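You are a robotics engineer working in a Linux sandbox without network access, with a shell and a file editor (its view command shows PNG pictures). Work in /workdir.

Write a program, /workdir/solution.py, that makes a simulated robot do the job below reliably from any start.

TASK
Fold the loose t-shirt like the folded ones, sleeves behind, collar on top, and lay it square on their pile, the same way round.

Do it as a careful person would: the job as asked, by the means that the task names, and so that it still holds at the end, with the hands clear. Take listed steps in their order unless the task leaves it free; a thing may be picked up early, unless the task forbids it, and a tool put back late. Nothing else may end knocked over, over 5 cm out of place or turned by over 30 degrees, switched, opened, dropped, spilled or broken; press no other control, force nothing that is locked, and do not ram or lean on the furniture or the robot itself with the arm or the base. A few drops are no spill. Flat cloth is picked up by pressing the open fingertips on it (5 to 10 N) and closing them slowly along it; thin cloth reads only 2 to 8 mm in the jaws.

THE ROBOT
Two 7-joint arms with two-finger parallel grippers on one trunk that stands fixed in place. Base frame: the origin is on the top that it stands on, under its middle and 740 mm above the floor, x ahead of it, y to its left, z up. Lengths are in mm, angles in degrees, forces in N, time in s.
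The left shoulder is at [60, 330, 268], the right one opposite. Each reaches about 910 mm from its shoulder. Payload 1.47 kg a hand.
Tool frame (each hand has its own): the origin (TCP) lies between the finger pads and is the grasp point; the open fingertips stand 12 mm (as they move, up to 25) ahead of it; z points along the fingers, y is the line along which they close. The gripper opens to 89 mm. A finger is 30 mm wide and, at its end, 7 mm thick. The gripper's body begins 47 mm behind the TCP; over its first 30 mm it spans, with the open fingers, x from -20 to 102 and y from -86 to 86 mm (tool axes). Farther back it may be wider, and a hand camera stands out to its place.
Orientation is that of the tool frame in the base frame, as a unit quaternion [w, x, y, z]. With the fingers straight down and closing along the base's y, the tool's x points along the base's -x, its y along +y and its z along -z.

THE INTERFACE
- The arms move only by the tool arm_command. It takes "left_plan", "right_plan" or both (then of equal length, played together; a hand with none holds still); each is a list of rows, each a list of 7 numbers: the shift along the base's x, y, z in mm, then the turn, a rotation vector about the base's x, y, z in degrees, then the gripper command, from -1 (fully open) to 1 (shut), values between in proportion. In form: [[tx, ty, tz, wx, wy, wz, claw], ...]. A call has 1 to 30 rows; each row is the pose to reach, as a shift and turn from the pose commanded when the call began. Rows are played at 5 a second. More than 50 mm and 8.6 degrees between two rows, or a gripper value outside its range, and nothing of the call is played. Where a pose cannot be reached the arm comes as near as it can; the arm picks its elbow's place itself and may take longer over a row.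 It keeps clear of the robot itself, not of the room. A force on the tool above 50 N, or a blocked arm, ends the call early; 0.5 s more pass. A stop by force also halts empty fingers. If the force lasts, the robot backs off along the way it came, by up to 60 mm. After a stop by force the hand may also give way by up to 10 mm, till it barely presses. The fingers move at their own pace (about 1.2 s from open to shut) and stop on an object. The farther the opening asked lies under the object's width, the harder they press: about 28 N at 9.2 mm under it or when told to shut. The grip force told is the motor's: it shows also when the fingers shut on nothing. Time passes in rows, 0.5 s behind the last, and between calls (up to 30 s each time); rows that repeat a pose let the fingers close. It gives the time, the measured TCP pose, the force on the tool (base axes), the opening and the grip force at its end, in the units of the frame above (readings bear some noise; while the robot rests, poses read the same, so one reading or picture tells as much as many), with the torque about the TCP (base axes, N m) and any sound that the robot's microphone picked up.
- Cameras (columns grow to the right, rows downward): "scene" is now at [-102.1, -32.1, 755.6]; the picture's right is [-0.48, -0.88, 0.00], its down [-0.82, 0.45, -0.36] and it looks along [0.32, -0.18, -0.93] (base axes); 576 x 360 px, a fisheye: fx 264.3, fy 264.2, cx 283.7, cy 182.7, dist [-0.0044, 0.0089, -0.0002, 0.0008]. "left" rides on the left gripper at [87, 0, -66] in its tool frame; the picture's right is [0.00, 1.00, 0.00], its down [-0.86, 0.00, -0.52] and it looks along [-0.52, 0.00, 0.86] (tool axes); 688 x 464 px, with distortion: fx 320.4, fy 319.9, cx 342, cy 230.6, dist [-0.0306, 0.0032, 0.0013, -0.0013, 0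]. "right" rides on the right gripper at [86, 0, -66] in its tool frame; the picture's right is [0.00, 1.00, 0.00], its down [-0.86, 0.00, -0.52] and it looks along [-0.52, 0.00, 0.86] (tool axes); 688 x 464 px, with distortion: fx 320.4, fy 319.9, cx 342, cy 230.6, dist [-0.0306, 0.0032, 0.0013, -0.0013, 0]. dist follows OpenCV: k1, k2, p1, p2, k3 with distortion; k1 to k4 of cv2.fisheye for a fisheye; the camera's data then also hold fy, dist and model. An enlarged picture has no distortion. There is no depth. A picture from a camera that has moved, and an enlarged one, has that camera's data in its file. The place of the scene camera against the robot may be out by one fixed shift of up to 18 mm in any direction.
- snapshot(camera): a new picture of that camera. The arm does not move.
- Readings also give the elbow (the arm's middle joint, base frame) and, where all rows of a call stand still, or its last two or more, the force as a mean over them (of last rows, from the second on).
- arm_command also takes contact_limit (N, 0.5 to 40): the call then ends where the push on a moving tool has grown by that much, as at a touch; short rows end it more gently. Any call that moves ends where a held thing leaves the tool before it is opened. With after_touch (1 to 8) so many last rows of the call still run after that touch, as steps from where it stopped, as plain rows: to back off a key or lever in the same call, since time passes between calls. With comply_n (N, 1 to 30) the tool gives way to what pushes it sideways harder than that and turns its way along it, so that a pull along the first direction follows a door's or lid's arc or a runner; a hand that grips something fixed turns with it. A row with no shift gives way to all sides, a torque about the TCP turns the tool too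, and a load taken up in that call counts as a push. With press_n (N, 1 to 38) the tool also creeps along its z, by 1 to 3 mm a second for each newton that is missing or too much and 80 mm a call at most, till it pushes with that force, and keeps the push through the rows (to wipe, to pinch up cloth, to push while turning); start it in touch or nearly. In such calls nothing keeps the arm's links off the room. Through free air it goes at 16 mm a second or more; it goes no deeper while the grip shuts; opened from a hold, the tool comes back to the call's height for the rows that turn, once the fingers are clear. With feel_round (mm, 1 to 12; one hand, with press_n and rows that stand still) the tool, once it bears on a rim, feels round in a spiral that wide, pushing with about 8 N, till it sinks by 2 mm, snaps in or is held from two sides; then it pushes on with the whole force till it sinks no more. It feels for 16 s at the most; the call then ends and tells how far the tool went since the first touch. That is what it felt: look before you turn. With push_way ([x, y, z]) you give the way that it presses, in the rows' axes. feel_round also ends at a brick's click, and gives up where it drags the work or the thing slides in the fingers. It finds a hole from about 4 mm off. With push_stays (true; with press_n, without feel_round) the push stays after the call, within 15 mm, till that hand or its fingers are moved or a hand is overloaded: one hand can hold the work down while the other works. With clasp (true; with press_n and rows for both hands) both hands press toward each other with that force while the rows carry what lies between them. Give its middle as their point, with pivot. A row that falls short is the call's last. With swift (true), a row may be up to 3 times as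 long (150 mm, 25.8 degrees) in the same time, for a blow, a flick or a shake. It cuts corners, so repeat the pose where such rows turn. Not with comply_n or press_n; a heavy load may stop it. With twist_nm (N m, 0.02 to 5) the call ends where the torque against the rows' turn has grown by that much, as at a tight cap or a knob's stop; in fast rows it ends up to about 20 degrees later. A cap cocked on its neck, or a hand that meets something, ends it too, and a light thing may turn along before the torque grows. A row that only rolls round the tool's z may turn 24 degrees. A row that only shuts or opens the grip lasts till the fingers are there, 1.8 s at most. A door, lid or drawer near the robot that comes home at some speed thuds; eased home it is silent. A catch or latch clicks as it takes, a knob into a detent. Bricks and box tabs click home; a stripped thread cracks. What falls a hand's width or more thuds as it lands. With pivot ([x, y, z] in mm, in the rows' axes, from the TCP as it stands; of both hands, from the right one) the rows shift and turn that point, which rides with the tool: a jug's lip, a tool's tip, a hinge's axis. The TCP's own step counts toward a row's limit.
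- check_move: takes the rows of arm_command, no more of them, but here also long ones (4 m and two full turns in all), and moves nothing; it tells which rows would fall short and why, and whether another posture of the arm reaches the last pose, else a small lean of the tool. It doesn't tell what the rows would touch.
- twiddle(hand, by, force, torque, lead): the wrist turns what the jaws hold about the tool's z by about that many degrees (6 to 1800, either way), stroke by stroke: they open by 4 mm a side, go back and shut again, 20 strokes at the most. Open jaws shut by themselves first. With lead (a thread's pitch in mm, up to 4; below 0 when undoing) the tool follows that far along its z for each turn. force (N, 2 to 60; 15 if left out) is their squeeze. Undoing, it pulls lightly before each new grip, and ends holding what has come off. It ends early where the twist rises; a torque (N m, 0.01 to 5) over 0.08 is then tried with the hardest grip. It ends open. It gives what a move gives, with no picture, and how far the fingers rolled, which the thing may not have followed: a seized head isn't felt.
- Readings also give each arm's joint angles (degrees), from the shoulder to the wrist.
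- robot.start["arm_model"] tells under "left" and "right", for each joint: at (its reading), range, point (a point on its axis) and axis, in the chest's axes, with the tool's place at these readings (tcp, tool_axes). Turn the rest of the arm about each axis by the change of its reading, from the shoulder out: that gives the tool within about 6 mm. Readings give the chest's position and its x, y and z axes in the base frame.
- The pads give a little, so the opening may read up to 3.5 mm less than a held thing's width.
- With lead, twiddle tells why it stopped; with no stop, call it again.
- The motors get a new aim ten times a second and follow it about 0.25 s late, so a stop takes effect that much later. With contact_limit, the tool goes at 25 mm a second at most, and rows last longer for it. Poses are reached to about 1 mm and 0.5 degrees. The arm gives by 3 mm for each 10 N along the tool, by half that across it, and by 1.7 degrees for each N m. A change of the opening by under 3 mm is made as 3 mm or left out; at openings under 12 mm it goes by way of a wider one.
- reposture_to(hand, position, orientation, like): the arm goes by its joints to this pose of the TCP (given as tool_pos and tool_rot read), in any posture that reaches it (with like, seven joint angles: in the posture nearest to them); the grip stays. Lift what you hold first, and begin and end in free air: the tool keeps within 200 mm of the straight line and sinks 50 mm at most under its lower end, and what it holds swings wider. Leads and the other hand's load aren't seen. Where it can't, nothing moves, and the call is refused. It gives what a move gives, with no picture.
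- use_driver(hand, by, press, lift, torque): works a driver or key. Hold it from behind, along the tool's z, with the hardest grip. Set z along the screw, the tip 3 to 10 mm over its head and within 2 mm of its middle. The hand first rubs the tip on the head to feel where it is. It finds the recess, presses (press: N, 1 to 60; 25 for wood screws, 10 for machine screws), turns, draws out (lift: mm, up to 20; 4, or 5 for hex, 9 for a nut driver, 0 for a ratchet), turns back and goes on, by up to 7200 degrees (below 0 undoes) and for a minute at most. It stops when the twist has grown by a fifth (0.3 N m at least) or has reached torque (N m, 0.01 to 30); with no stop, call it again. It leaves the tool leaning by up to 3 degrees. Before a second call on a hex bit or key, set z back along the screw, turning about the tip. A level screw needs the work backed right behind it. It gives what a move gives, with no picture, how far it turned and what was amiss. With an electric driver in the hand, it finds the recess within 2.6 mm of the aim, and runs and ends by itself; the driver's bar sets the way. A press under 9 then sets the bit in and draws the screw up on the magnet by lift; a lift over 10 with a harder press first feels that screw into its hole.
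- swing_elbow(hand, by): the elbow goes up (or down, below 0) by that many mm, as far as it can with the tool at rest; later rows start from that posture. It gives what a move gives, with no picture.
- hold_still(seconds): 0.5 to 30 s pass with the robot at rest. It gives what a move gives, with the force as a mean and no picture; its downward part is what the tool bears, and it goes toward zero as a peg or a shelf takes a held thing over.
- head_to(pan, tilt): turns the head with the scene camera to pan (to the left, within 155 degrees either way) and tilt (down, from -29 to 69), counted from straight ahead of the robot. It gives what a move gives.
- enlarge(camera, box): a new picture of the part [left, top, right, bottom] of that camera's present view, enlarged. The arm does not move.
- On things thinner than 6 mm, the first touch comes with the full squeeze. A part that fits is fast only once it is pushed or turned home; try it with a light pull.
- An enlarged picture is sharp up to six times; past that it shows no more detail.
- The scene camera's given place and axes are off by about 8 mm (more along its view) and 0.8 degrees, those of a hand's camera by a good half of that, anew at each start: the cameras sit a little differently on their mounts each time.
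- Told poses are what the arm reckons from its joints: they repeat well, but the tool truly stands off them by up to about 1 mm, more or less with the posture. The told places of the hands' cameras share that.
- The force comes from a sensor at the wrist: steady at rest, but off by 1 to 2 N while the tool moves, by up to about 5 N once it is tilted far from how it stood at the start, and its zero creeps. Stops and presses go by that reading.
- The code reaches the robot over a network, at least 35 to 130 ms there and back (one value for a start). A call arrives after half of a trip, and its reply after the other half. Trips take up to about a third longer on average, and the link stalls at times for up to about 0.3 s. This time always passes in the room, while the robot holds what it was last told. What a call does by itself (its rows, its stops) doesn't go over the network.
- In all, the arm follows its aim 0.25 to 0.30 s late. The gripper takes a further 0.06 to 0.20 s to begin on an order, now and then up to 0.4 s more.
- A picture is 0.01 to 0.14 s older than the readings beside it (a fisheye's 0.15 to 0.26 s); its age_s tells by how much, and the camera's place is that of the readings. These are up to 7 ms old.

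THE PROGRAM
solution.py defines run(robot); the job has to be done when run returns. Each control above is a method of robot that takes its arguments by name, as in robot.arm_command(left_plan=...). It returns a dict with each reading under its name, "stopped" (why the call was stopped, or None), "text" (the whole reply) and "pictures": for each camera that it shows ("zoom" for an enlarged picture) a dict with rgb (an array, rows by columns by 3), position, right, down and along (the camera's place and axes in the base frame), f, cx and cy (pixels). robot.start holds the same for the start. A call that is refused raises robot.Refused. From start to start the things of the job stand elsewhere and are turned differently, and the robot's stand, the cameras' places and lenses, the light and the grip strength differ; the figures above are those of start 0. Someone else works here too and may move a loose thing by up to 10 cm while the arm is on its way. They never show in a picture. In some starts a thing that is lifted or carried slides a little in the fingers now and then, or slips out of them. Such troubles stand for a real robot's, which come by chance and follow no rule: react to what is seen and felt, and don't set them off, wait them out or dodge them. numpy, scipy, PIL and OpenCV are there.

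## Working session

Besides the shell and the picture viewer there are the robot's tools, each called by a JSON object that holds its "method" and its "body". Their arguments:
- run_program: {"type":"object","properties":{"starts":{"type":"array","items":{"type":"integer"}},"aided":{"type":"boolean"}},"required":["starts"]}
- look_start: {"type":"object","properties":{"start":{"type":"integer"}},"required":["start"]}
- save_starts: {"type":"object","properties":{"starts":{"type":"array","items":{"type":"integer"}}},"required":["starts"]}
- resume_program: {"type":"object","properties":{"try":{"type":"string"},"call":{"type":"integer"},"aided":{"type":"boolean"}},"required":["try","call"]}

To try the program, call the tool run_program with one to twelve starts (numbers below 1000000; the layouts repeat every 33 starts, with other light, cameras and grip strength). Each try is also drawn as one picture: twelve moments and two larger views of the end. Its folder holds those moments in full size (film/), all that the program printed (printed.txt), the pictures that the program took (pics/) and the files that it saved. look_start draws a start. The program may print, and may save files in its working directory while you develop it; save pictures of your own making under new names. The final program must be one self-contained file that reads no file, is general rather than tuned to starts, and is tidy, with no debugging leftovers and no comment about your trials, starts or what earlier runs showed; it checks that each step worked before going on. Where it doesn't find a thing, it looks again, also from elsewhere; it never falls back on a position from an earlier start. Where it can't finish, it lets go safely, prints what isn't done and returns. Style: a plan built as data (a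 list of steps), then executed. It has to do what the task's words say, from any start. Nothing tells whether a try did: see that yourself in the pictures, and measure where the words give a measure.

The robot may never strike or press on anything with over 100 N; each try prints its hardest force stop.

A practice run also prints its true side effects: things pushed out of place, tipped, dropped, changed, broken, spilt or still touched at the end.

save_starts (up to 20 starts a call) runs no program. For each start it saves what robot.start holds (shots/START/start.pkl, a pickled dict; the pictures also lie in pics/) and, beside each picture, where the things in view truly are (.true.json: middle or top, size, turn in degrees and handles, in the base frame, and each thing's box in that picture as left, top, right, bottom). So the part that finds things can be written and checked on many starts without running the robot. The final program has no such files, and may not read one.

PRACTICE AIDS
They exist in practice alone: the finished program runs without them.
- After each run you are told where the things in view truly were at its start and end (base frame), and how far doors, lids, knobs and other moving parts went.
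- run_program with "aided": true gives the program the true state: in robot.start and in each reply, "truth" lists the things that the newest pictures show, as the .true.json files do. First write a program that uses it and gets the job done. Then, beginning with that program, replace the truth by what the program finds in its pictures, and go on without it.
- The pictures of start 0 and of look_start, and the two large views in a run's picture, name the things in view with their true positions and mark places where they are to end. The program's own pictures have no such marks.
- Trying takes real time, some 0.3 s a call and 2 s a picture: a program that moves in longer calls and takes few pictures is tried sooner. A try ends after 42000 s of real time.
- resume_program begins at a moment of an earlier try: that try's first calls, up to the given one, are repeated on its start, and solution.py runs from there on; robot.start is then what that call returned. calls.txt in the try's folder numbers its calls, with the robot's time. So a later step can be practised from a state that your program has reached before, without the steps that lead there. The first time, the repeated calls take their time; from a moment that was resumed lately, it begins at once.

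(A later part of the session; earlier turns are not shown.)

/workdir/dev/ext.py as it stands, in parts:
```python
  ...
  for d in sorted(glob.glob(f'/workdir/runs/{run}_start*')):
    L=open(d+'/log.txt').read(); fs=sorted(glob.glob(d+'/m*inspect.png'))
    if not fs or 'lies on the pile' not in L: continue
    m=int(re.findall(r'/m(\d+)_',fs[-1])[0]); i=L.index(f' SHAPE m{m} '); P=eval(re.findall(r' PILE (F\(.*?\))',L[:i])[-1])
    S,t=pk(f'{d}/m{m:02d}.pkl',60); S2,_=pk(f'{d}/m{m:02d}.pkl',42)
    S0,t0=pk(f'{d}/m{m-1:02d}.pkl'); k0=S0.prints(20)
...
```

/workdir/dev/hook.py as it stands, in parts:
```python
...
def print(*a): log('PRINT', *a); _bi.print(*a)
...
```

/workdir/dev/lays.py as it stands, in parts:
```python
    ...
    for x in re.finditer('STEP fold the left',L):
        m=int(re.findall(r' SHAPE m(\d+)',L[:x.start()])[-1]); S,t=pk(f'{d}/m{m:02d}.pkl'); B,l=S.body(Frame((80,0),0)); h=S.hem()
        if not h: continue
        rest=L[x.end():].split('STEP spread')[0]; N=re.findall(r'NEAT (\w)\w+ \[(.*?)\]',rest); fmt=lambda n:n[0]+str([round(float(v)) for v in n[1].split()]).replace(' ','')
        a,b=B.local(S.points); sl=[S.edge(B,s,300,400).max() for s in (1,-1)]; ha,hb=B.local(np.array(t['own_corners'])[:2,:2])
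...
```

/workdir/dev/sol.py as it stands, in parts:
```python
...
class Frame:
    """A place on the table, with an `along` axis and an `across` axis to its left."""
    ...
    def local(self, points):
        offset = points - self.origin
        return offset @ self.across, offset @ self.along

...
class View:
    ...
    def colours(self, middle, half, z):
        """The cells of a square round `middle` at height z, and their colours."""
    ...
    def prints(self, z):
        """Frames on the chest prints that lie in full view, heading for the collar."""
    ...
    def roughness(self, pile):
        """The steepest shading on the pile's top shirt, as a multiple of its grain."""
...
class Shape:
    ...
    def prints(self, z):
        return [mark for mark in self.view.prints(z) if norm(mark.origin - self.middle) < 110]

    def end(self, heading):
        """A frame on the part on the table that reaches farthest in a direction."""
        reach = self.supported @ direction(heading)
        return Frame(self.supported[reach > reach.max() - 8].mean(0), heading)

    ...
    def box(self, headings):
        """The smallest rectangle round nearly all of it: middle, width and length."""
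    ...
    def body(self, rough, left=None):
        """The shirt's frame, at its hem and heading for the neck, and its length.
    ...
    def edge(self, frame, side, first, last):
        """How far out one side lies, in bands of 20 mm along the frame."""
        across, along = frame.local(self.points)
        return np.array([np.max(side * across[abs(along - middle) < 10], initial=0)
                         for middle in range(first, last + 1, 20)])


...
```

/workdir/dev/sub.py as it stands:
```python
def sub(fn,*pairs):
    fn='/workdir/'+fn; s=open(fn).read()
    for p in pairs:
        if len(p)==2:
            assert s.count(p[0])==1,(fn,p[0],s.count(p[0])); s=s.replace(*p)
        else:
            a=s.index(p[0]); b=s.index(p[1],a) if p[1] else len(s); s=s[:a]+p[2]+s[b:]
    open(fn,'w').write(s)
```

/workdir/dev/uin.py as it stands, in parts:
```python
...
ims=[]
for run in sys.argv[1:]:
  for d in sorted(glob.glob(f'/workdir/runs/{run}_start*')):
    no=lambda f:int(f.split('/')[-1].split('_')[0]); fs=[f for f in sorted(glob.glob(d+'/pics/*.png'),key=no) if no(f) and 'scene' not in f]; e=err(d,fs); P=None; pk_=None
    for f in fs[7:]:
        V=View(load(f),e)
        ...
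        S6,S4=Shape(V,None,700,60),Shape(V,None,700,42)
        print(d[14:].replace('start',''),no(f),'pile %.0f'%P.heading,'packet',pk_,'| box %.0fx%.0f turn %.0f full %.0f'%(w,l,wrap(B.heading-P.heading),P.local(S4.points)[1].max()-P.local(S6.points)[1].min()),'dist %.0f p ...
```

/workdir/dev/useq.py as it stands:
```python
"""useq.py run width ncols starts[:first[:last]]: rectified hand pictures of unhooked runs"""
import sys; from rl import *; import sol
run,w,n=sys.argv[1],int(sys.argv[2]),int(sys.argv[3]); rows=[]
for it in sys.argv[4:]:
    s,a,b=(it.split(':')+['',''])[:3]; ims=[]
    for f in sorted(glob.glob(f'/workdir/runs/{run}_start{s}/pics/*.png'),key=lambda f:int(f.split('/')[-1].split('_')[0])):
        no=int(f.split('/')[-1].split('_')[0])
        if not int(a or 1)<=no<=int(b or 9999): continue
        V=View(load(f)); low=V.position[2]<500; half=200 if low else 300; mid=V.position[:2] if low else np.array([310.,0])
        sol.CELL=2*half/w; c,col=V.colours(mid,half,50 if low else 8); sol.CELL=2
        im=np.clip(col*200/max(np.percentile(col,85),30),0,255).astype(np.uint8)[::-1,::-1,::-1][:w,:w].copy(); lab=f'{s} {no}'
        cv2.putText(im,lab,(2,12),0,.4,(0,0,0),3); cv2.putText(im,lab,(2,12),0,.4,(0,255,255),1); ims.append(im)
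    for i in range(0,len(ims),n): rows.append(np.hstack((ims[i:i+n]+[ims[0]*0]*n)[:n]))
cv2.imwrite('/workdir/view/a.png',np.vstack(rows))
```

```bash
cd /workdir/dev; python3 - <<'E'
from sub import sub
sub('dev/uin.py',("; pk_=None\n"[0:0]+"'r%.1f'%V.roughness(P)); pk_=None","""'r%.1f'%V.roughness(P)); pk_=None
        sol.CELL=1; c,col=V.colours(P.origin,230,50); sol.CELL=2
        im=np.clip(col*215/max(np.percentile(col,85),30),0,255).astype(np.uint8)[::-1,::-1,::-1].copy(); n=len(im)
        im=cv2.warpAffine(im,cv2.getRotationMatrix2D((n/2,n/2),-P.heading,1),(n,n))
        for m,colr in ((0,(0,255,0)),(15,(0,255,255))):
            o=im.copy(); cv2.rectangle(o,(int(n/2-(94.5+m)),int(n/2-(114.5+m))),(int(n/2+(94.5+m)),int(n/2+(114.5+m))),colr,1); im=cv2.addWeighted(im,.55,o,.45,0)
        im=im[n//2-150:n//2+150,n//2-135:n//2+135].copy(); cv2.putText(im,d[-3:]+f' #{no(f)}',(3,14),0,.5,(255,0,0),2); ims.append(im)
ims+=[ims[0]*0]*(-len(ims)%6)
cv2.imwrite('/workdir/view/a.png',np.vstack([np.hstack(ims[i:i+6]) for i in range(0,len(ims),6)]))"""))
E
python3 useq.py 029 150 13 313:28 317:28 327:33; cp ../view/a.png ../view/b.png; python3 uin.py 029
```

```text
029_300 160 pile -172 packet 173x231 c-2 | box 193x234 turn -1 full 242 dist 12 ptp 21 out 9 LRCF [9, 12, 2, 8, 11] print [-2, -11, 3] r2.1
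029_303 161 pile -179 packet 182x225 c1 | box 193x223 turn -2 full 229 dist 7 ptp 14 out 5 LRCF [7, 6, -2, 2, 4] print [-1, -18, 2] r2.0
029_304 188 pile -1 packet 175x220 c2 | box 183x227 turn 1 full 243 dist 12 ptp 3 out 6 LRCF [-2, 5, 2, 12, 5] print [3, -27, 5] r3.5
029_306 168 pile 171 packet 182x225 c-3 | box 200x227 turn -1 full 239 dist 16 ptp 23 out 7 LRCF [7, 16, 4, 3, 6] print [0, -17, 2] r2.7
029_308 158 pile -172 packet 182x226 c-2 | box 192x227 turn -0 full 237 dist 17 ptp 12 out 5 LRCF [-4, 17, 4, 5, 3] print [-8, -11, 5] r2.4
029_313 146 pile -175 packet 188x217 c-5 | box 195x224 turn -2 full 233 dist 22 ptp 25 out 13 LRCF [6, 22, 1, -1, 4] print [-5, -14, -1] r2.2
029_313 316 pile -176 packet 188x223 c4 | box 201x225 turn 1 full 236 dist 18 ptp 25 out 8 LRCF [18, 8, 5, 3, 2] print [-7, -20, 1] r2.0
029_313 526 pile -175 packet 172x209 c-2 | box 187x223 turn -0 full 232 dist 7 ptp 9 out 7 LRCF [7, 1, 3, -1, -5] print [6, -17, 6] r2.1
029_314 160 pile 171 packet 186x227 c-0 | box 196x227 turn 2 full 237 dist 10 ptp 15 out 5 LRCF [6, 10, 4, 5, 2] print [0, -11, 4] r2.1
029_316 157 pile 175 packet 192x225 c-3 | box 195x228 turn 1 full 235 dist 8 ptp 11 out 3 LRCF [8, 5, 2, 5, 3] print [7, -12, 3] r2.0
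029_317 329 pile 172 packet 174x227 c-0 | box 190x228 turn -2 full 237 dist 11 ptp 15 out 7 LRCF [11, 3, 4, 0, 4] print [18, -12, 5] r2.3
029_317 747 pile 172 packet 177x225 c0 | box 189x232 turn 1 full 243 dist 8 ptp 11 out 6 LRCF [8, 3, 8, 6, 1] print [10, -13, 3] r2.6
029_320 169 pile 8 packet 181x217 c4 | box 193x222 turn -1 full 234 dist 13 ptp 21 out 10 LRCF [9, 13, -4, 8, 6] print [1, -32, 0] r2.9
029_321 167 pile 170 packet 198x224 c-7 | box 195x228 turn -1 full 240 dist 10 ptp 16 out 5 LRCF [6, 10, 3, 4, 6] print [2, -10, 3] r2.4
029_327 163 pile -160 packet 193x225 c-5 | box 203x228 turn -0 full 235 dist 24 ptp 29 out 9 LRCF [5, 24, 2, 3, 3] print [1, -10, 3] r2.2
029_327 335 pile -160 packet 187x212 c-3 | box 194x223 turn 0 full 233 dist 15 ptp 18 out 7 LRCF [3, 15, 4, 1, 0] print [1, -12, 7] r2.3
```

View /workdir/view/a.png

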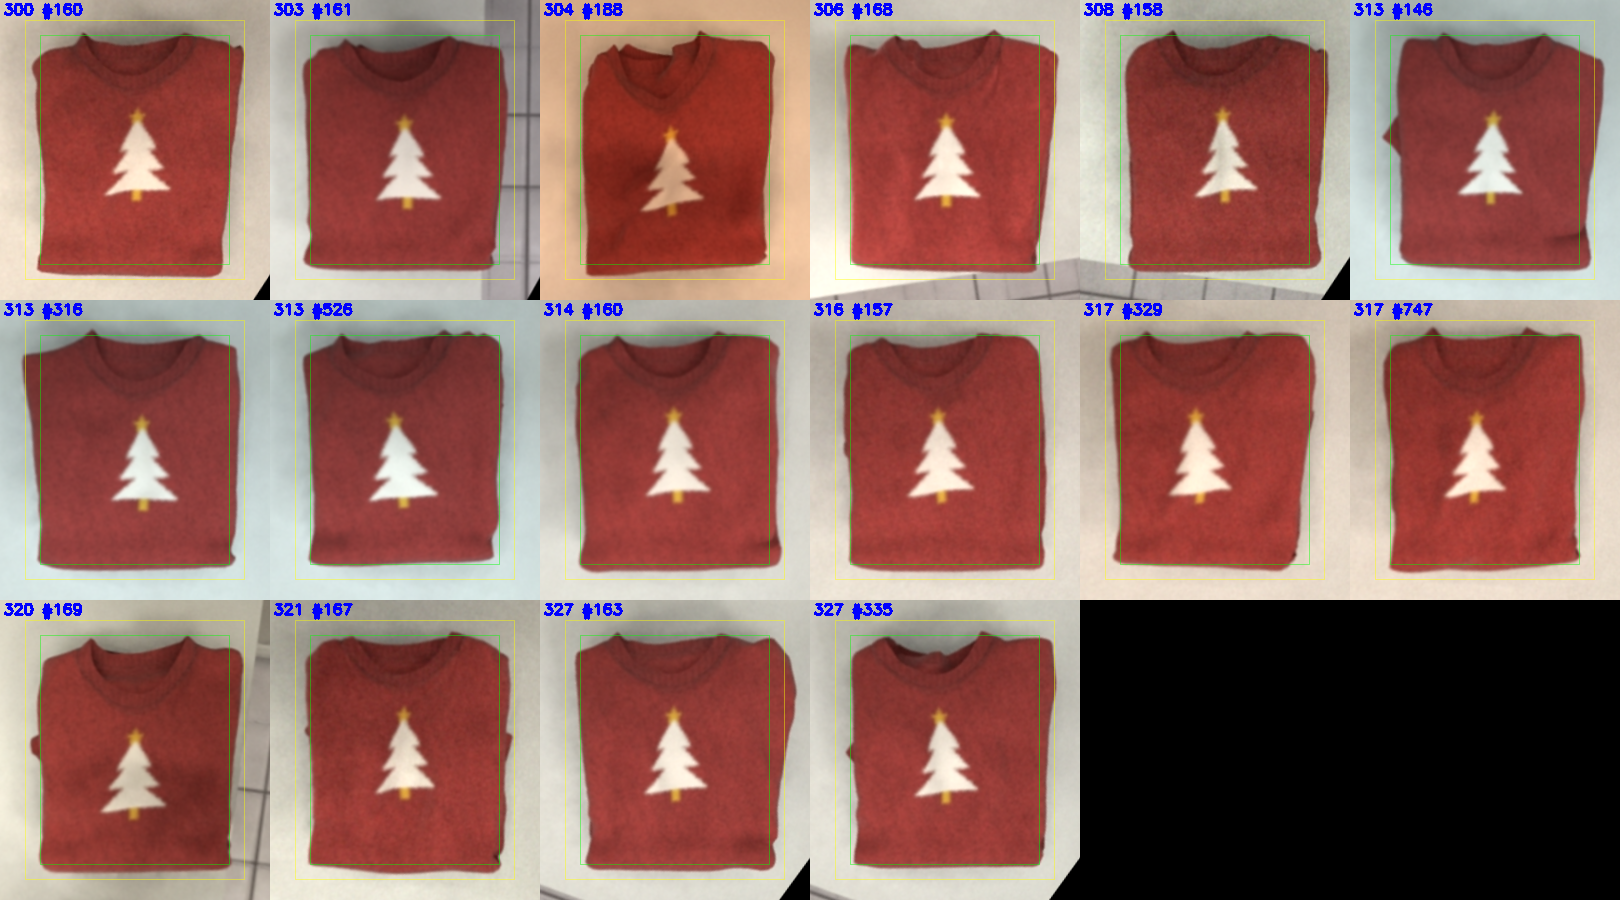

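View /workdir/view/b.png

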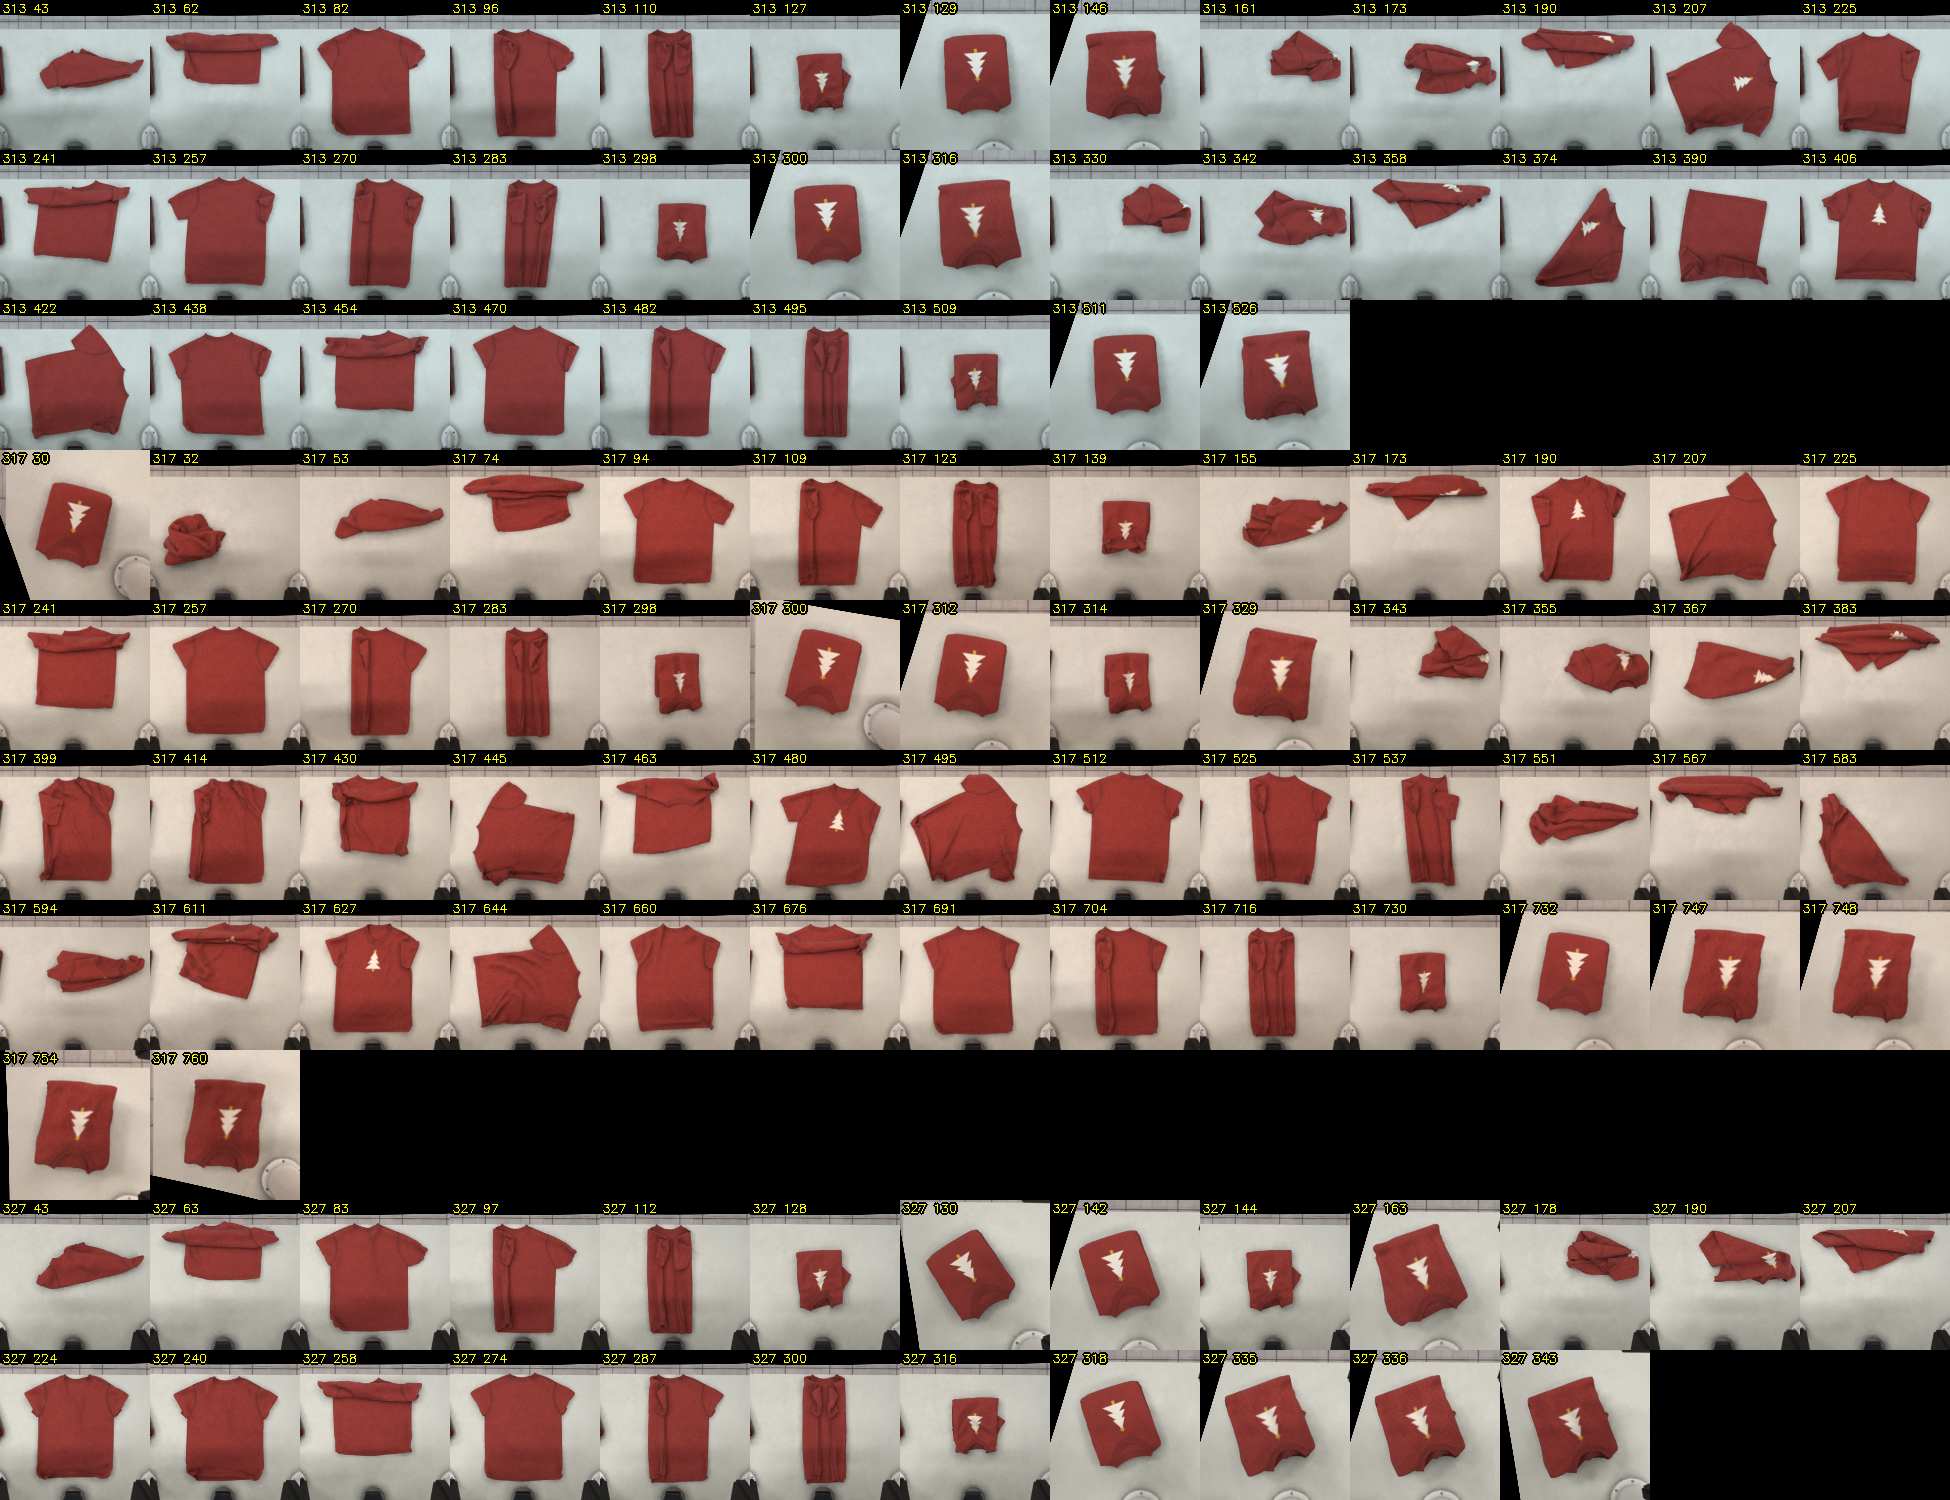

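```bash
cd /workdir/dev; cat > flare.py <<'E'
import sys; from rl import *
A=[]
for run in sys.argv[1:]:
  for d in sorted(glob.glob(f'/workdir/runs/{run}_start*')):
    L=open(d+'/log.txt').read()
    for x in re.finditer('STEP fold the shoulders',L):
        m=int(re.findall(r' SHAPE m(\d+)',L[:x.start()])[-1]); o=[]
        for k in (2,1,0):
            S,t=pk(f'{d}/m{m-k:02d}.pkl'); B,l=S.body(Frame((80,0),0),88.5 if k==1 else None); l=round(l); n=B.local(np.array(t['neck'][:2]))[0]
            o+=[n]+[S.edge(B,s,a,a+20).mean() for a in (l-80,200,40) for s in (1,-1)][:{2:0,1:1,0:6}[k]]
        rest=L[x.end():].split('STEP spread')[0]; y=re.search(r'STEP check.*? SHAPE m(\d+)',rest,re.S)
        if not y or 'FAULT' in rest: continue
        for mm,z in ((m+1,20),(int(y[1]),58)):
            S,t=pk(f'{d}/m{mm:02d}.pkl'); k=S.prints(z)[0]; B,w,l=S.box(k.heading+np.arange(-30,31)); n=B.local(np.array(t['neck'][:2]))[0]
            o+=[S.edge(B,s,65,85).max()-s*n for s in (-1,1)]
        A.append(o); r=lambda a:np.round(a).astype(int).tolist()
        print(d[14:].replace('start',''),re.findall(r'TUNE (.*)',L)[0][:40].replace('None',''),'neck',r([o[0],o[1],o[3]]),'after1',r(o[2]),'after2 sh/mid/hem',r(o[4:10]),'packet',r(o[10:12]),'stack',r(o[12:]))
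print(np.mean(A,0)); print(np.std(A,0))
E
python3 flare.py 026 028
```

```text
026_199 1  neck [-3, 0, -1] after1 90 after2 sh/mid/hem [91, 84, 92, 85, 83, 84] packet [84, 86] stack [100, 100]
026_202 4  neck [-1, 1, 1] after1 91 after2 sh/mid/hem [91, 86, 88, 88, 84, 83] packet [87, 87] stack [102, 90]
026_203 5 [('miss', 0, -40)] neck [2, 15, 1] after1 95 after2 sh/mid/hem [84, 83, 87, 83, 83, 86] packet [79, 85] stack [100, 94]
026_207 9 [('miss', 28, 0)] neck [-1, 0, -1] after1 102 after2 sh/mid/hem [99, 79, 96, 83, 85, 86] packet [104, 72] stack [142, 82]
026_213 15  neck [4, 4, 4] after1 88 after2 sh/mid/hem [87, 82, 88, 87, 84, 87] packet [77, 89] stack [93, 99]
026_222 24  neck [1, 3, 4] after1 87 after2 sh/mid/hem [89, 85, 90, 84, 84, 86] packet [82, 88] stack [90, 99]
026_224 26  neck [-1, 0, -1] after1 86 after2 sh/mid/hem [84, 86, 84, 87, 85, 85] packet [81, 88] stack [101, 86]
026_225 27  neck [2, 2, 0] after1 88 after2 sh/mid/hem [87, 89, 90, 89, 84, 87] packet [78, 90] stack [95, 101]
026_226 28  neck [5, 4, 4] after1 84 after2 sh/mid/hem [84, 104, 94, 103, 87, 91] packet [78, 113] stack [87, 125]
026_229 31  neck [2, 1, 1] after1 90 after2 sh/mid/hem [90, 90, 91, 89, 85, 84] packet [85, 97] stack [102, 103]
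026_230 32  neck [-2, 2, 1] after1 85 after2 sh/mid/hem [85, 91, 89, 92, 85, 85] packet [80, 92] stack [102, 98]
028_265 1  {'LANDING': 46} neck [-4, 1, 0] after1 93 after2 sh/mid/hem [92, 89, 90, 89, 85, 86] packet [93, 85] stack [112, 97]
028_268 4  {'LANDING': 60} neck [-1, 0, 1] after1 90 after2 sh/mid/hem [90, 84, 91, 87, 83, 86] packet [88, 81] stack [106, 89]
028_269 5  {'LANDING': 60} neck [0, 3, 1] after1 93 after2 sh/mid/hem [91, 87, 92, 87, 86, 87] packet [98, 80] stack [98, 88]
028_274 10  {'LANDING': 46} neck [0, 1, 0] after1 82 after2 sh/mid/hem [83, 81, 88, 83, 83, 87] packet [85, 78] stack [111, 85]
028_277 13  {'LANDING': 46} neck [0, 4, 4] after1 87 after2 sh/mid/hem [89, 90, 89, 88, 86, 89] packet [80, 95] stack [99, 103]
028_279 15  {'LANDING': 60} neck [-2, 1, 0] after1 92 after2 sh/mid/hem [92, 82, 91, 83, 85, 89] packet [93, 88] stack [107, 93]
028_282 18  {'LANDING': 46} neck [-3, 0, 1] after1 93 after2 sh/mid/hem [93, 89, 93, 91, 85, 85] packet [88, 85] stack [113, 90]
028_285 21  {'LANDING': 60} neck [-3, 0, -1] after1 88 after2 sh/mid/hem [87, 89, 89, 91, 88, 88] packet [89, 90] stack [96, 95]
028_286 22  {'LANDING': 46} neck [-3, -2, -2] after1 88 after2 sh/mid/hem [86, 82, 86, 83, 82, 85] packet [91, 77] stack [100, 87]
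028_291 27  {'LANDING': 60} neck [-2, 2, 2] after1 88 after2 sh/mid/hem [89, 87, 91, 88, 85, 85] packet [85, 85] stack [103, 97]
028_293 29  {'LANDING': 60} neck [2, 2, 1] after1 92 after2 sh/mid/hem [93, 77, 90, 83, 82, 85] packet [83, 93] stack [100, 93]
[ -0.4   2.   89.6   0.8  88.9  86.2  89.9  87.4  84.5  86.3  85.8  87.5 102.5  95.3]
[ 2.3  3.2  4.1  1.7  3.8  5.4  2.6  4.4  1.5  1.9  6.7  8.1 10.7  8.8]
```

```bash
cd /workdir/dev; cat > sidechk.py <<'E'
import sys; from rl import *
A={1:[],-1:[]}
for run in sys.argv[1:]:
  for d in sorted(glob.glob(f'/workdir/runs/{run}_start*')):
    L=open(d+'/log.txt').read()
    for x in re.finditer('STEP fold the (left|right)',L):
        part=L[x.end():].split('\nSTEP')[0]; b=re.search(r"'body': (F\(.*?\))",part)
        if not b: continue
        m=int(re.findall(r' SHAPE m(\d+)',part)[-1]); S,t=pk(f'{d}/m{m:02d}.pkl'); s=1 if x[1]=='left' else -1; B=eval(b[1])
        A[s].append([*S.edge(B,s,30,370),s*B.local(np.array(t['neck'][:2]))[0]])
for s in A:
    print(s,len(A[s]))
    for f in (np.min,np.mean,np.max): print(np.round(f(A[s],0)).astype(int))
E
python3 sidechk.py 026 028; python3 zoom.py 028 1.6 282:4 282:5 282:6 282:7 282:8 / 265:4 265:5 265:6 265:7 265:8
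```

```text
1 30
[91 91 93 95 95 95 95 95 95 94 94 93 93 94 93 93 92 92 -3]
[ 97  98  99  99 100 100 100 100 100 100 100  99  99  99  99  99  99  99   9]
[101 102 104 105 105 105 107 107 108 110 110 110 113 114 115 115 119 119  31]
-1 28
[94 94 94 92 92 92 92 94 94 93 93 93 93 93 93 93 93 93  9]
[100 100 100 100 101 101 101 102 102 101 101 100 100 100 100 100 100 100  14]
[115 105 106 110 112 113 115 117 117 117 118 118 116 116 118 119 119 117  22]
```

View /workdir/view/a.png

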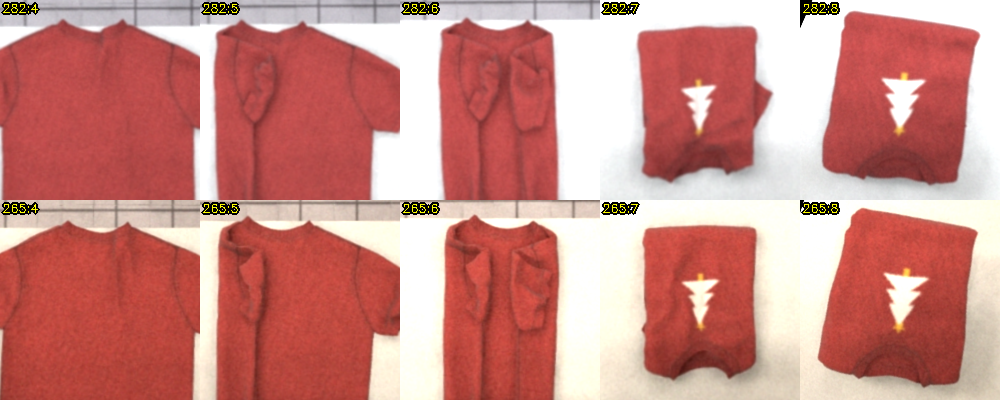

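```bash
cd /workdir; wc -l src/*.py solution.py; cat src/e_job.py
```

```text
   202 src/a_head.py
   393 src/b_arms.py
   217 src/c_eye.py
   232 src/d_moves.py
   345 src/e_job.py
     1 src/tune.py
  1389 solution.py
  2779 total
# ---------------------------------------------------------------- the job

class Job:
    """The steps of the job, and what they have found out so far."""

    def __init__(self, robot):
        self.arms = Arms(robot)
        self.eye = Eye(self.arms)
        self.table_end, self.walled = None, False
        self.pile = None         # where the pile is now
        self.home = None         # where it stood, once it has been slid from there
        self.site = None         # where the shirt is folded
        self.body = None         # where it has come to lie there
        self.rejections = 0      # how often the folded shirt has not passed as neat
        self.inset = 0           # how much farther in a tip is pinched after a miss
        self.seen = None         # the shirt's shape, as long as nothing has touched it

    # Looking and handling.

    def shape(self, near=None, z=6):
        """Finds the loose shirt, looking from other places if need be."""
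        if self.seen is not None:
            return self.seen
        near = self.site.at(0, 215) if near is None else near
        for place in (near, (330, -200), (330, 200), (200, 0)):
            for _ in range(2):
                reachable = SIDE[self.eye.hand] * np.clip(SIDE[self.eye.hand] * place[1], -90, 420)
                try:
                    view = self.eye.look(np.array([np.clip(place[0], 240, 430), reachable]))
                    self.seen = Shape(view, self.pile, self.table_end, z)
                except Trouble:
                    break
                if self.seen.whole:
                    return self.seen
                place = self.seen.middle
        if self.seen is None:
            raise Lost("the loose shirt is not to be seen")
        return self.seen

    def handle(self, *alternatives, taut=False):
        """Pinches the shirt and makes a move with it. If it slips, it is laid back."""
        self.seen = None
        paths = self.arms.stage(*alternatives)
        self.arms.pinch(paths)
        try:
            if taut:
                self.arms.play(paths, SHUT_KEY + 1, TAUT_KEY - 1)
                self.arms.pull_taut(paths, TAUT_KEY)
            self.arms.play(paths, (TAUT_KEY if taut else SHUT_KEY) + 1)
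        except Trouble:
            self.arms.put_back(paths)
            raise

    def look_at_pile(self):
        outward = bearing(self.pile.origin - BASE[self.eye.hand])
        return self.eye.look(self.pile.origin, 440, outward + np.array([0, 60, -60, 120, -120]))

    def measure_pile(self):
        piles = self.look_at_pile().piles()
        piles = [pile for pile in piles if norm(pile.origin - self.pile.origin) < 130]
        if not piles:
            raise Trouble("the pile is not to be seen")
        self.pile = piles[0]

    def stack_outline(self):
        return Shape(self.look_at_pile(), None, self.table_end, STACK_HEIGHT - 8)

    def neat(self, *measures):
        """Whether every (deviation, limit) keeps within its limit, which rejections widen."""
        leeway = 1 + 0.12 * max(self.rejections - 2, 0)
        passed = all(abs(deviation) < limit * leeway for deviation, limit in measures)
        self.rejections += not passed
        return passed

    def slide(self, alternatives, force):
        """Presses the fingertips on something with `force` and slides it over the table."""
        self.seen = None
        paths = self.arms.stage(*alternatives)
        self.arms.press(paths, force)
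        self.arms.play(paths, SHUT_KEY)

    def lay(self, *pairs, over=None):
        """Ways to lay the shirt by one of these pairs; `over` says whether it is to turn over."""
        return [laying_flat(tips, self.site, self.table_end, self.walled)
                for pair in pairs for tips in shared_out(pair, self.inset)
                if over is None or turns_over(tips, self.seen.middle) == over]

    def stretch(self, pair):
        return [stretching(tips, self.site, self.table_end)
                for tips in shared_out(pair, self.inset)]

    def draw(self, tip, surface=2):
        tail = drawing_line(self.pile, self.table_end, self.walled)
        return [drawing_out(hand, tip.shifted(0, -self.inset), surface, tail) for hand in SIDE]

    def spreading_moves(self, shape, last):
        """The moves that suit how the shirt lies, best first, each with its kind.

        Drawing the shirt out brings two of its far ends to light; stretching these lets a
        third hang free; laying it by two neighbours opens the hem. If it then lies face up,
        it is turned over as it is laid by its hem or by one side.
        """
        hem = shape.hem()
        if hem:
            sleeves = [shape.end(corner.heading + turn) for corner, turn in zip(hem, (-75, 75))]
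            for wanted in (True, False):
                if last != "hem laid":
                    yield "hem laid", self.lay(hem, over=wanted == shape.face_up)
                if shape.face_up and (wanted or last == "hem laid"):
                    yield "laid", self.lay(*zip(hem, sleeves), over=wanted)
            yield "stretched", self.stretch(sleeves)
        elif last == "stretched":
            lowest = shape.end(180)
            near, far = sorted((shape.end(90), shape.end(-90)),
                               key=lambda end: norm(end.origin - lowest.origin))
            if norm(near.origin - lowest.origin) > 150:
                yield "laid", self.lay([lowest, near])
            yield "stretched", self.stretch([lowest, far])
        elif last == "drawn":
            line, width, length = shape.box(range(45, 136, 5))
            if max(width, length) > 330:
                yield "stretched", self.stretch([
                    shape.end(line.heading + 90 * (width > length) + turn) for turn in (0, 180)])
        for tip in shape.tips():
            yield "drawn", self.draw(tip)

    def lies_flat(self, shape, allowance):
        self.body, length = shape.body(self.site)
        wanted = min(SHIRT_LENGTH - 6, self.table_end + 15 - self.body.origin[0]) - allowance
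        return length > wanted and all(
            shape.edge(self.body, side, 40, 340).min() > HEM_WIDTH / 2 - 18
            and shape.edge(self.body, side, 300, 400).max() > SLEEVE_OUT - allowance
            for side in (1, -1))

    # The steps.

    def find_pile(self):
        for (x, y), hand in product(((300, 200), (240, 500), (110, 560), (400, 330)), SIDE):
            self.eye.hand = hand
            place = np.array([x, SIDE[hand] * y])
            piles = self.eye.look(place, yaws=(0, 60 * SIDE[hand])).piles()
            if piles:
                self.pile = piles[0]
                self.eye.hand = "left" if self.pile.origin[1] > 0 else "right"
                return
        raise Trouble("the pile is not to be seen")

    def survey(self):
        ahead = np.array([575, 80 * SIDE[self.eye.hand]])
        view = self.eye.look(ahead - (105, 0))
        self.table_end, self.walled = view.table_edge(ahead)
        self.arms.walls = (-np.inf, self.table_end - 10) if self.walled else (REAR, np.inf)
        self.eye.calibrate(self.pile.at(0, -PRINT_TO_MIDDLE))
        self.table_end, _ = View(view.picture, self.eye.error).table_edge(ahead)
        self.site = folding_site(self.table_end, self.walled)
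        self.measure_pile()

    def clear_site(self):
        if abs(pile_corners(self.pile)[:, 1]).min() < SITE_HALF_WIDTH:
            self.fetch_pile()

    def fetch_pile(self):
        """Slides the pile until it is seen to stand beside the folding site."""
        self.measure_pile()
        goal = berth(self.home or self.pile)
        for _ in range(4):
            if (norm(self.pile.origin - goal.origin) < 20
                    and abs(wrap(self.pile.heading - goal.heading)) < 8):
                return
            self.home = self.home or self.pile
            try:
                self.slide(sliding(way_round_base(self.pile, goal), PILE_HEIGHT), 18)
                self.pile = goal
            except NoWay:
                raise
            except Trouble:
                hand, = self.arms.courses
                self.pile = Frame(self.arms.aim[hand][:2], self.pile.heading)
                self.arms.let_go()
            self.measure_pile()
        raise Trouble("the pile does not slide")

    def spread(self):
        """Works toward a flat shirt. A move that fails twice gives way to the next best."""
        last, misses, lays = None, 0, 0
        for _ in range(45):
            shape = self.shape()
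            if last == "hem laid" and shape.hem() and not shape.face_up:
                if self.lies_flat(shape, 4 * lays):
                    return
                lays += 1
            self.inset = 15 * (misses % 2)
            moves = [move for move in self.spreading_moves(shape, last) if move[1]]
            for kind, alternatives in moves[misses // 2:]:
                try:
                    self.handle(*alternatives, taut=kind != "drawn")
                except NoWay:
                    continue
                except Trouble as trouble:
                    print(f"The shirt was not {kind}: {trouble}.")
                    self.arms.let_go()
                    misses += 1
                else:
                    last, misses = kind, 0
                break
            else:
                raise Undone("the shirt is out of reach")
        raise Undone("the shirt will not lie flat")

    def fold_side(self, side):
        shape = self.shape()
        self.body, length = shape.body(self.body, None if side > 0 else PILE_WIDTH / 2 - 6)
        shoulder = round(length) - 90
        half_width = shape.edge(self.body, side, 40, 60).mean()
        sleeve_end = shape.edge(self.body, side, shoulder, shoulder)[0]
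        if (length < SHIRT_LENGTH - 35 or abs(half_width - HEM_WIDTH / 2) > 30
                or sleeve_end < HEM_WIDTH / 2):
            raise Undone("the shirt no longer lies flat")
        self.handle(folding_side(self.body, side, (min(175, sleeve_end - 20), shoulder),
                                 (half_width - 16, 35)))
        if abs(self.shape(z=12).edge(self.body, side, 30, 370) - PILE_WIDTH / 2 - 10).max() > 22:
            raise Undone("the side is not folded straight")

    def fold_half(self):
        shape = self.shape(z=12)
        if not shape.face_up:
            body, length = shape.body(self.body)
            if length < SHIRT_LENGTH - 35:
                raise Undone("the folded sides no longer lie flat")
            wanted = min(self.table_end - 60, 400) - body.at(0, length / 2 - 10)[0]
            self.handle(*(folding_half(body, length, pull, cost)
                          for cost, pull in enumerate(np.linspace(max(wanted, 10), 10, 4))))
        self.packet()

    def packet(self):
        """Checks the folded shirt on the table; gives its middle and its folded edge."""
        shape = self.shape(z=15)
        for mark in shape.prints(20):
            middle, width, length = shape.box(mark.heading + np.arange(-30, 31))
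            across, along = middle.local(mark.origin)
            if self.neat((width - PACKET_WIDTH, 20), (length - PACKET_LENGTH, 19), (across, 16),
                         (length / 2 - along - PRINT_TO_COLLAR, 20),
                         (wrap(mark.heading - middle.heading), 15)):
                return middle, middle.shifted(0, -length / 2)
        raise Undone("the folded shirt does not match the pile")

    def turn_round(self):
        goal = packet_place(self.table_end, self.walled)
        for _ in range(4):
            middle, _ = self.packet()
            if abs(wrap(middle.heading - goal.heading)) < 20:
                return
            self.slide(turning_round(middle, goal), 5)
        raise Trouble("the folded shirt does not turn")

    def stack(self):
        middle, fold = self.packet()
        excess = 2 * norm(middle.origin - fold.origin) - PACKET_LENGTH
        self.handle(*carries(fold, self.pile.shifted(0, 6 - 0.4 * excess)))

    def inspect(self):
        """Checks the shirt on the pile, and draws it off again unless it lies square."""
        outline = self.stack_outline()
        if any(norm(top.origin - self.pile.origin) < 3 for top in outline.view.piles()):
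            raise Undone("the shirt is not on the pile")
        middle, width, _ = outline.box(self.pile.heading + np.arange(-20, 21))
        sideways, lengthways = middle.local(outline.points)
        for mark in outline.prints(STACK_HEIGHT):
            across, along = self.pile.local(mark.origin)
            if self.neat((pile_distance(self.pile, outline.points).max(), 21),
                         (np.ptp(sideways) - PILE_WIDTH, 23),
                         (np.ptp(lengthways) - PILE_LENGTH, 21),
                         (abs(sideways).max() - width / 2, 14), (across, 16), (along + 17, 20),
                         (wrap(mark.heading - self.pile.heading), 10),
                         (outline.view.roughness(self.pile), 4)):
                return
        for across, along in product((0, 50, -50), (-20, 50)):
            tips = [Frame(self.pile.at(across, along), heading) for heading in (0, 90, -90)]
            try:
                self.handle(*(way for tip in tips for way in self.draw(tip, PILE_HEIGHT + 8)))
                break
            except Trouble:
                self.arms.let_go()
        raise Undone("the shirt did not lie square on the pile")

    def restore_pile(self):
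        """Pushes the pile back until it is seen to stand where it stood."""
        if not self.home:
            return
        for pushes in range(6):
            self.pile, *size = self.stack_outline().box(self.pile.heading + np.arange(-40, 41))
            if norm(self.pile.origin - self.home.origin) < 25 + 3 * pushes:
                if max(np.subtract(size, (PILE_WIDTH, PILE_LENGTH))) > 35:
                    raise Trouble("the shirt has shifted on the pile")
                return
            stop = next_stop(self.pile, self.home)
            paths = self.arms.stage(*pushing(self.pile, stop))
            if not self.arms.descend(paths):
                raise Trouble("something is in the fingers' way")
            self.pile = stop
            self.arms.play(paths, DOWN_KEY + 1)
        raise Trouble("the pile is not back in its place")

    def withdraw(self):
        self.arms.park()


PLAN = [
    ("find the pile", Job.find_pile, ()),
    ("measure the table and the pile", Job.survey, ()),
    ("make room to fold", Job.clear_site, ()),
    ("spread the shirt out face down", Job.spread, ()),
    ("fold the left side in", Job.fold_side, (1,)),
    ("fold the right side in", Job.fold_side, (-1,)),
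    ("fold the shoulders to the hem", Job.fold_half, ()),
    ("turn the shirt the pile's way round", Job.turn_round, ()),
    ("bring the pile within reach", Job.fetch_pile, ()),
    ("lay the shirt on the pile", Job.stack, ()),
    ("check that it lies square", Job.inspect, ()),
    ("put the pile back", Job.restore_pile, ()),
    ("take the hands away", Job.withdraw, ()),
]
RESUME_AT = {Undone: Job.spread, Lost: Job.inspect}
SETBACKS = 12


def run(robot):
    job, step = Job(robot), 0
    for _ in range(SETBACKS):
        try:
            while step < len(PLAN):
                _, action, arguments = PLAN[step]
                action(job, *arguments)
                step += 1
            print("The shirt is folded and lies on the pile.")
            return
        except (Trouble, robot.Refused) as trouble:
            print(f"Setback while trying to {PLAN[step][0]}: {trouble}.")
            if type(trouble) in RESUME_AT:
                step = [action for _, action, _ in PLAN].index(RESUME_AT[type(trouble)])
        try:
            job.arms.let_go()
        except (Trouble, robot.Refused) as trouble:
            print(f"Setback while letting go: {trouble}.")
    print("Not done:", "; ".join(name for name, _, _ in PLAN[step:]) + ".")
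```

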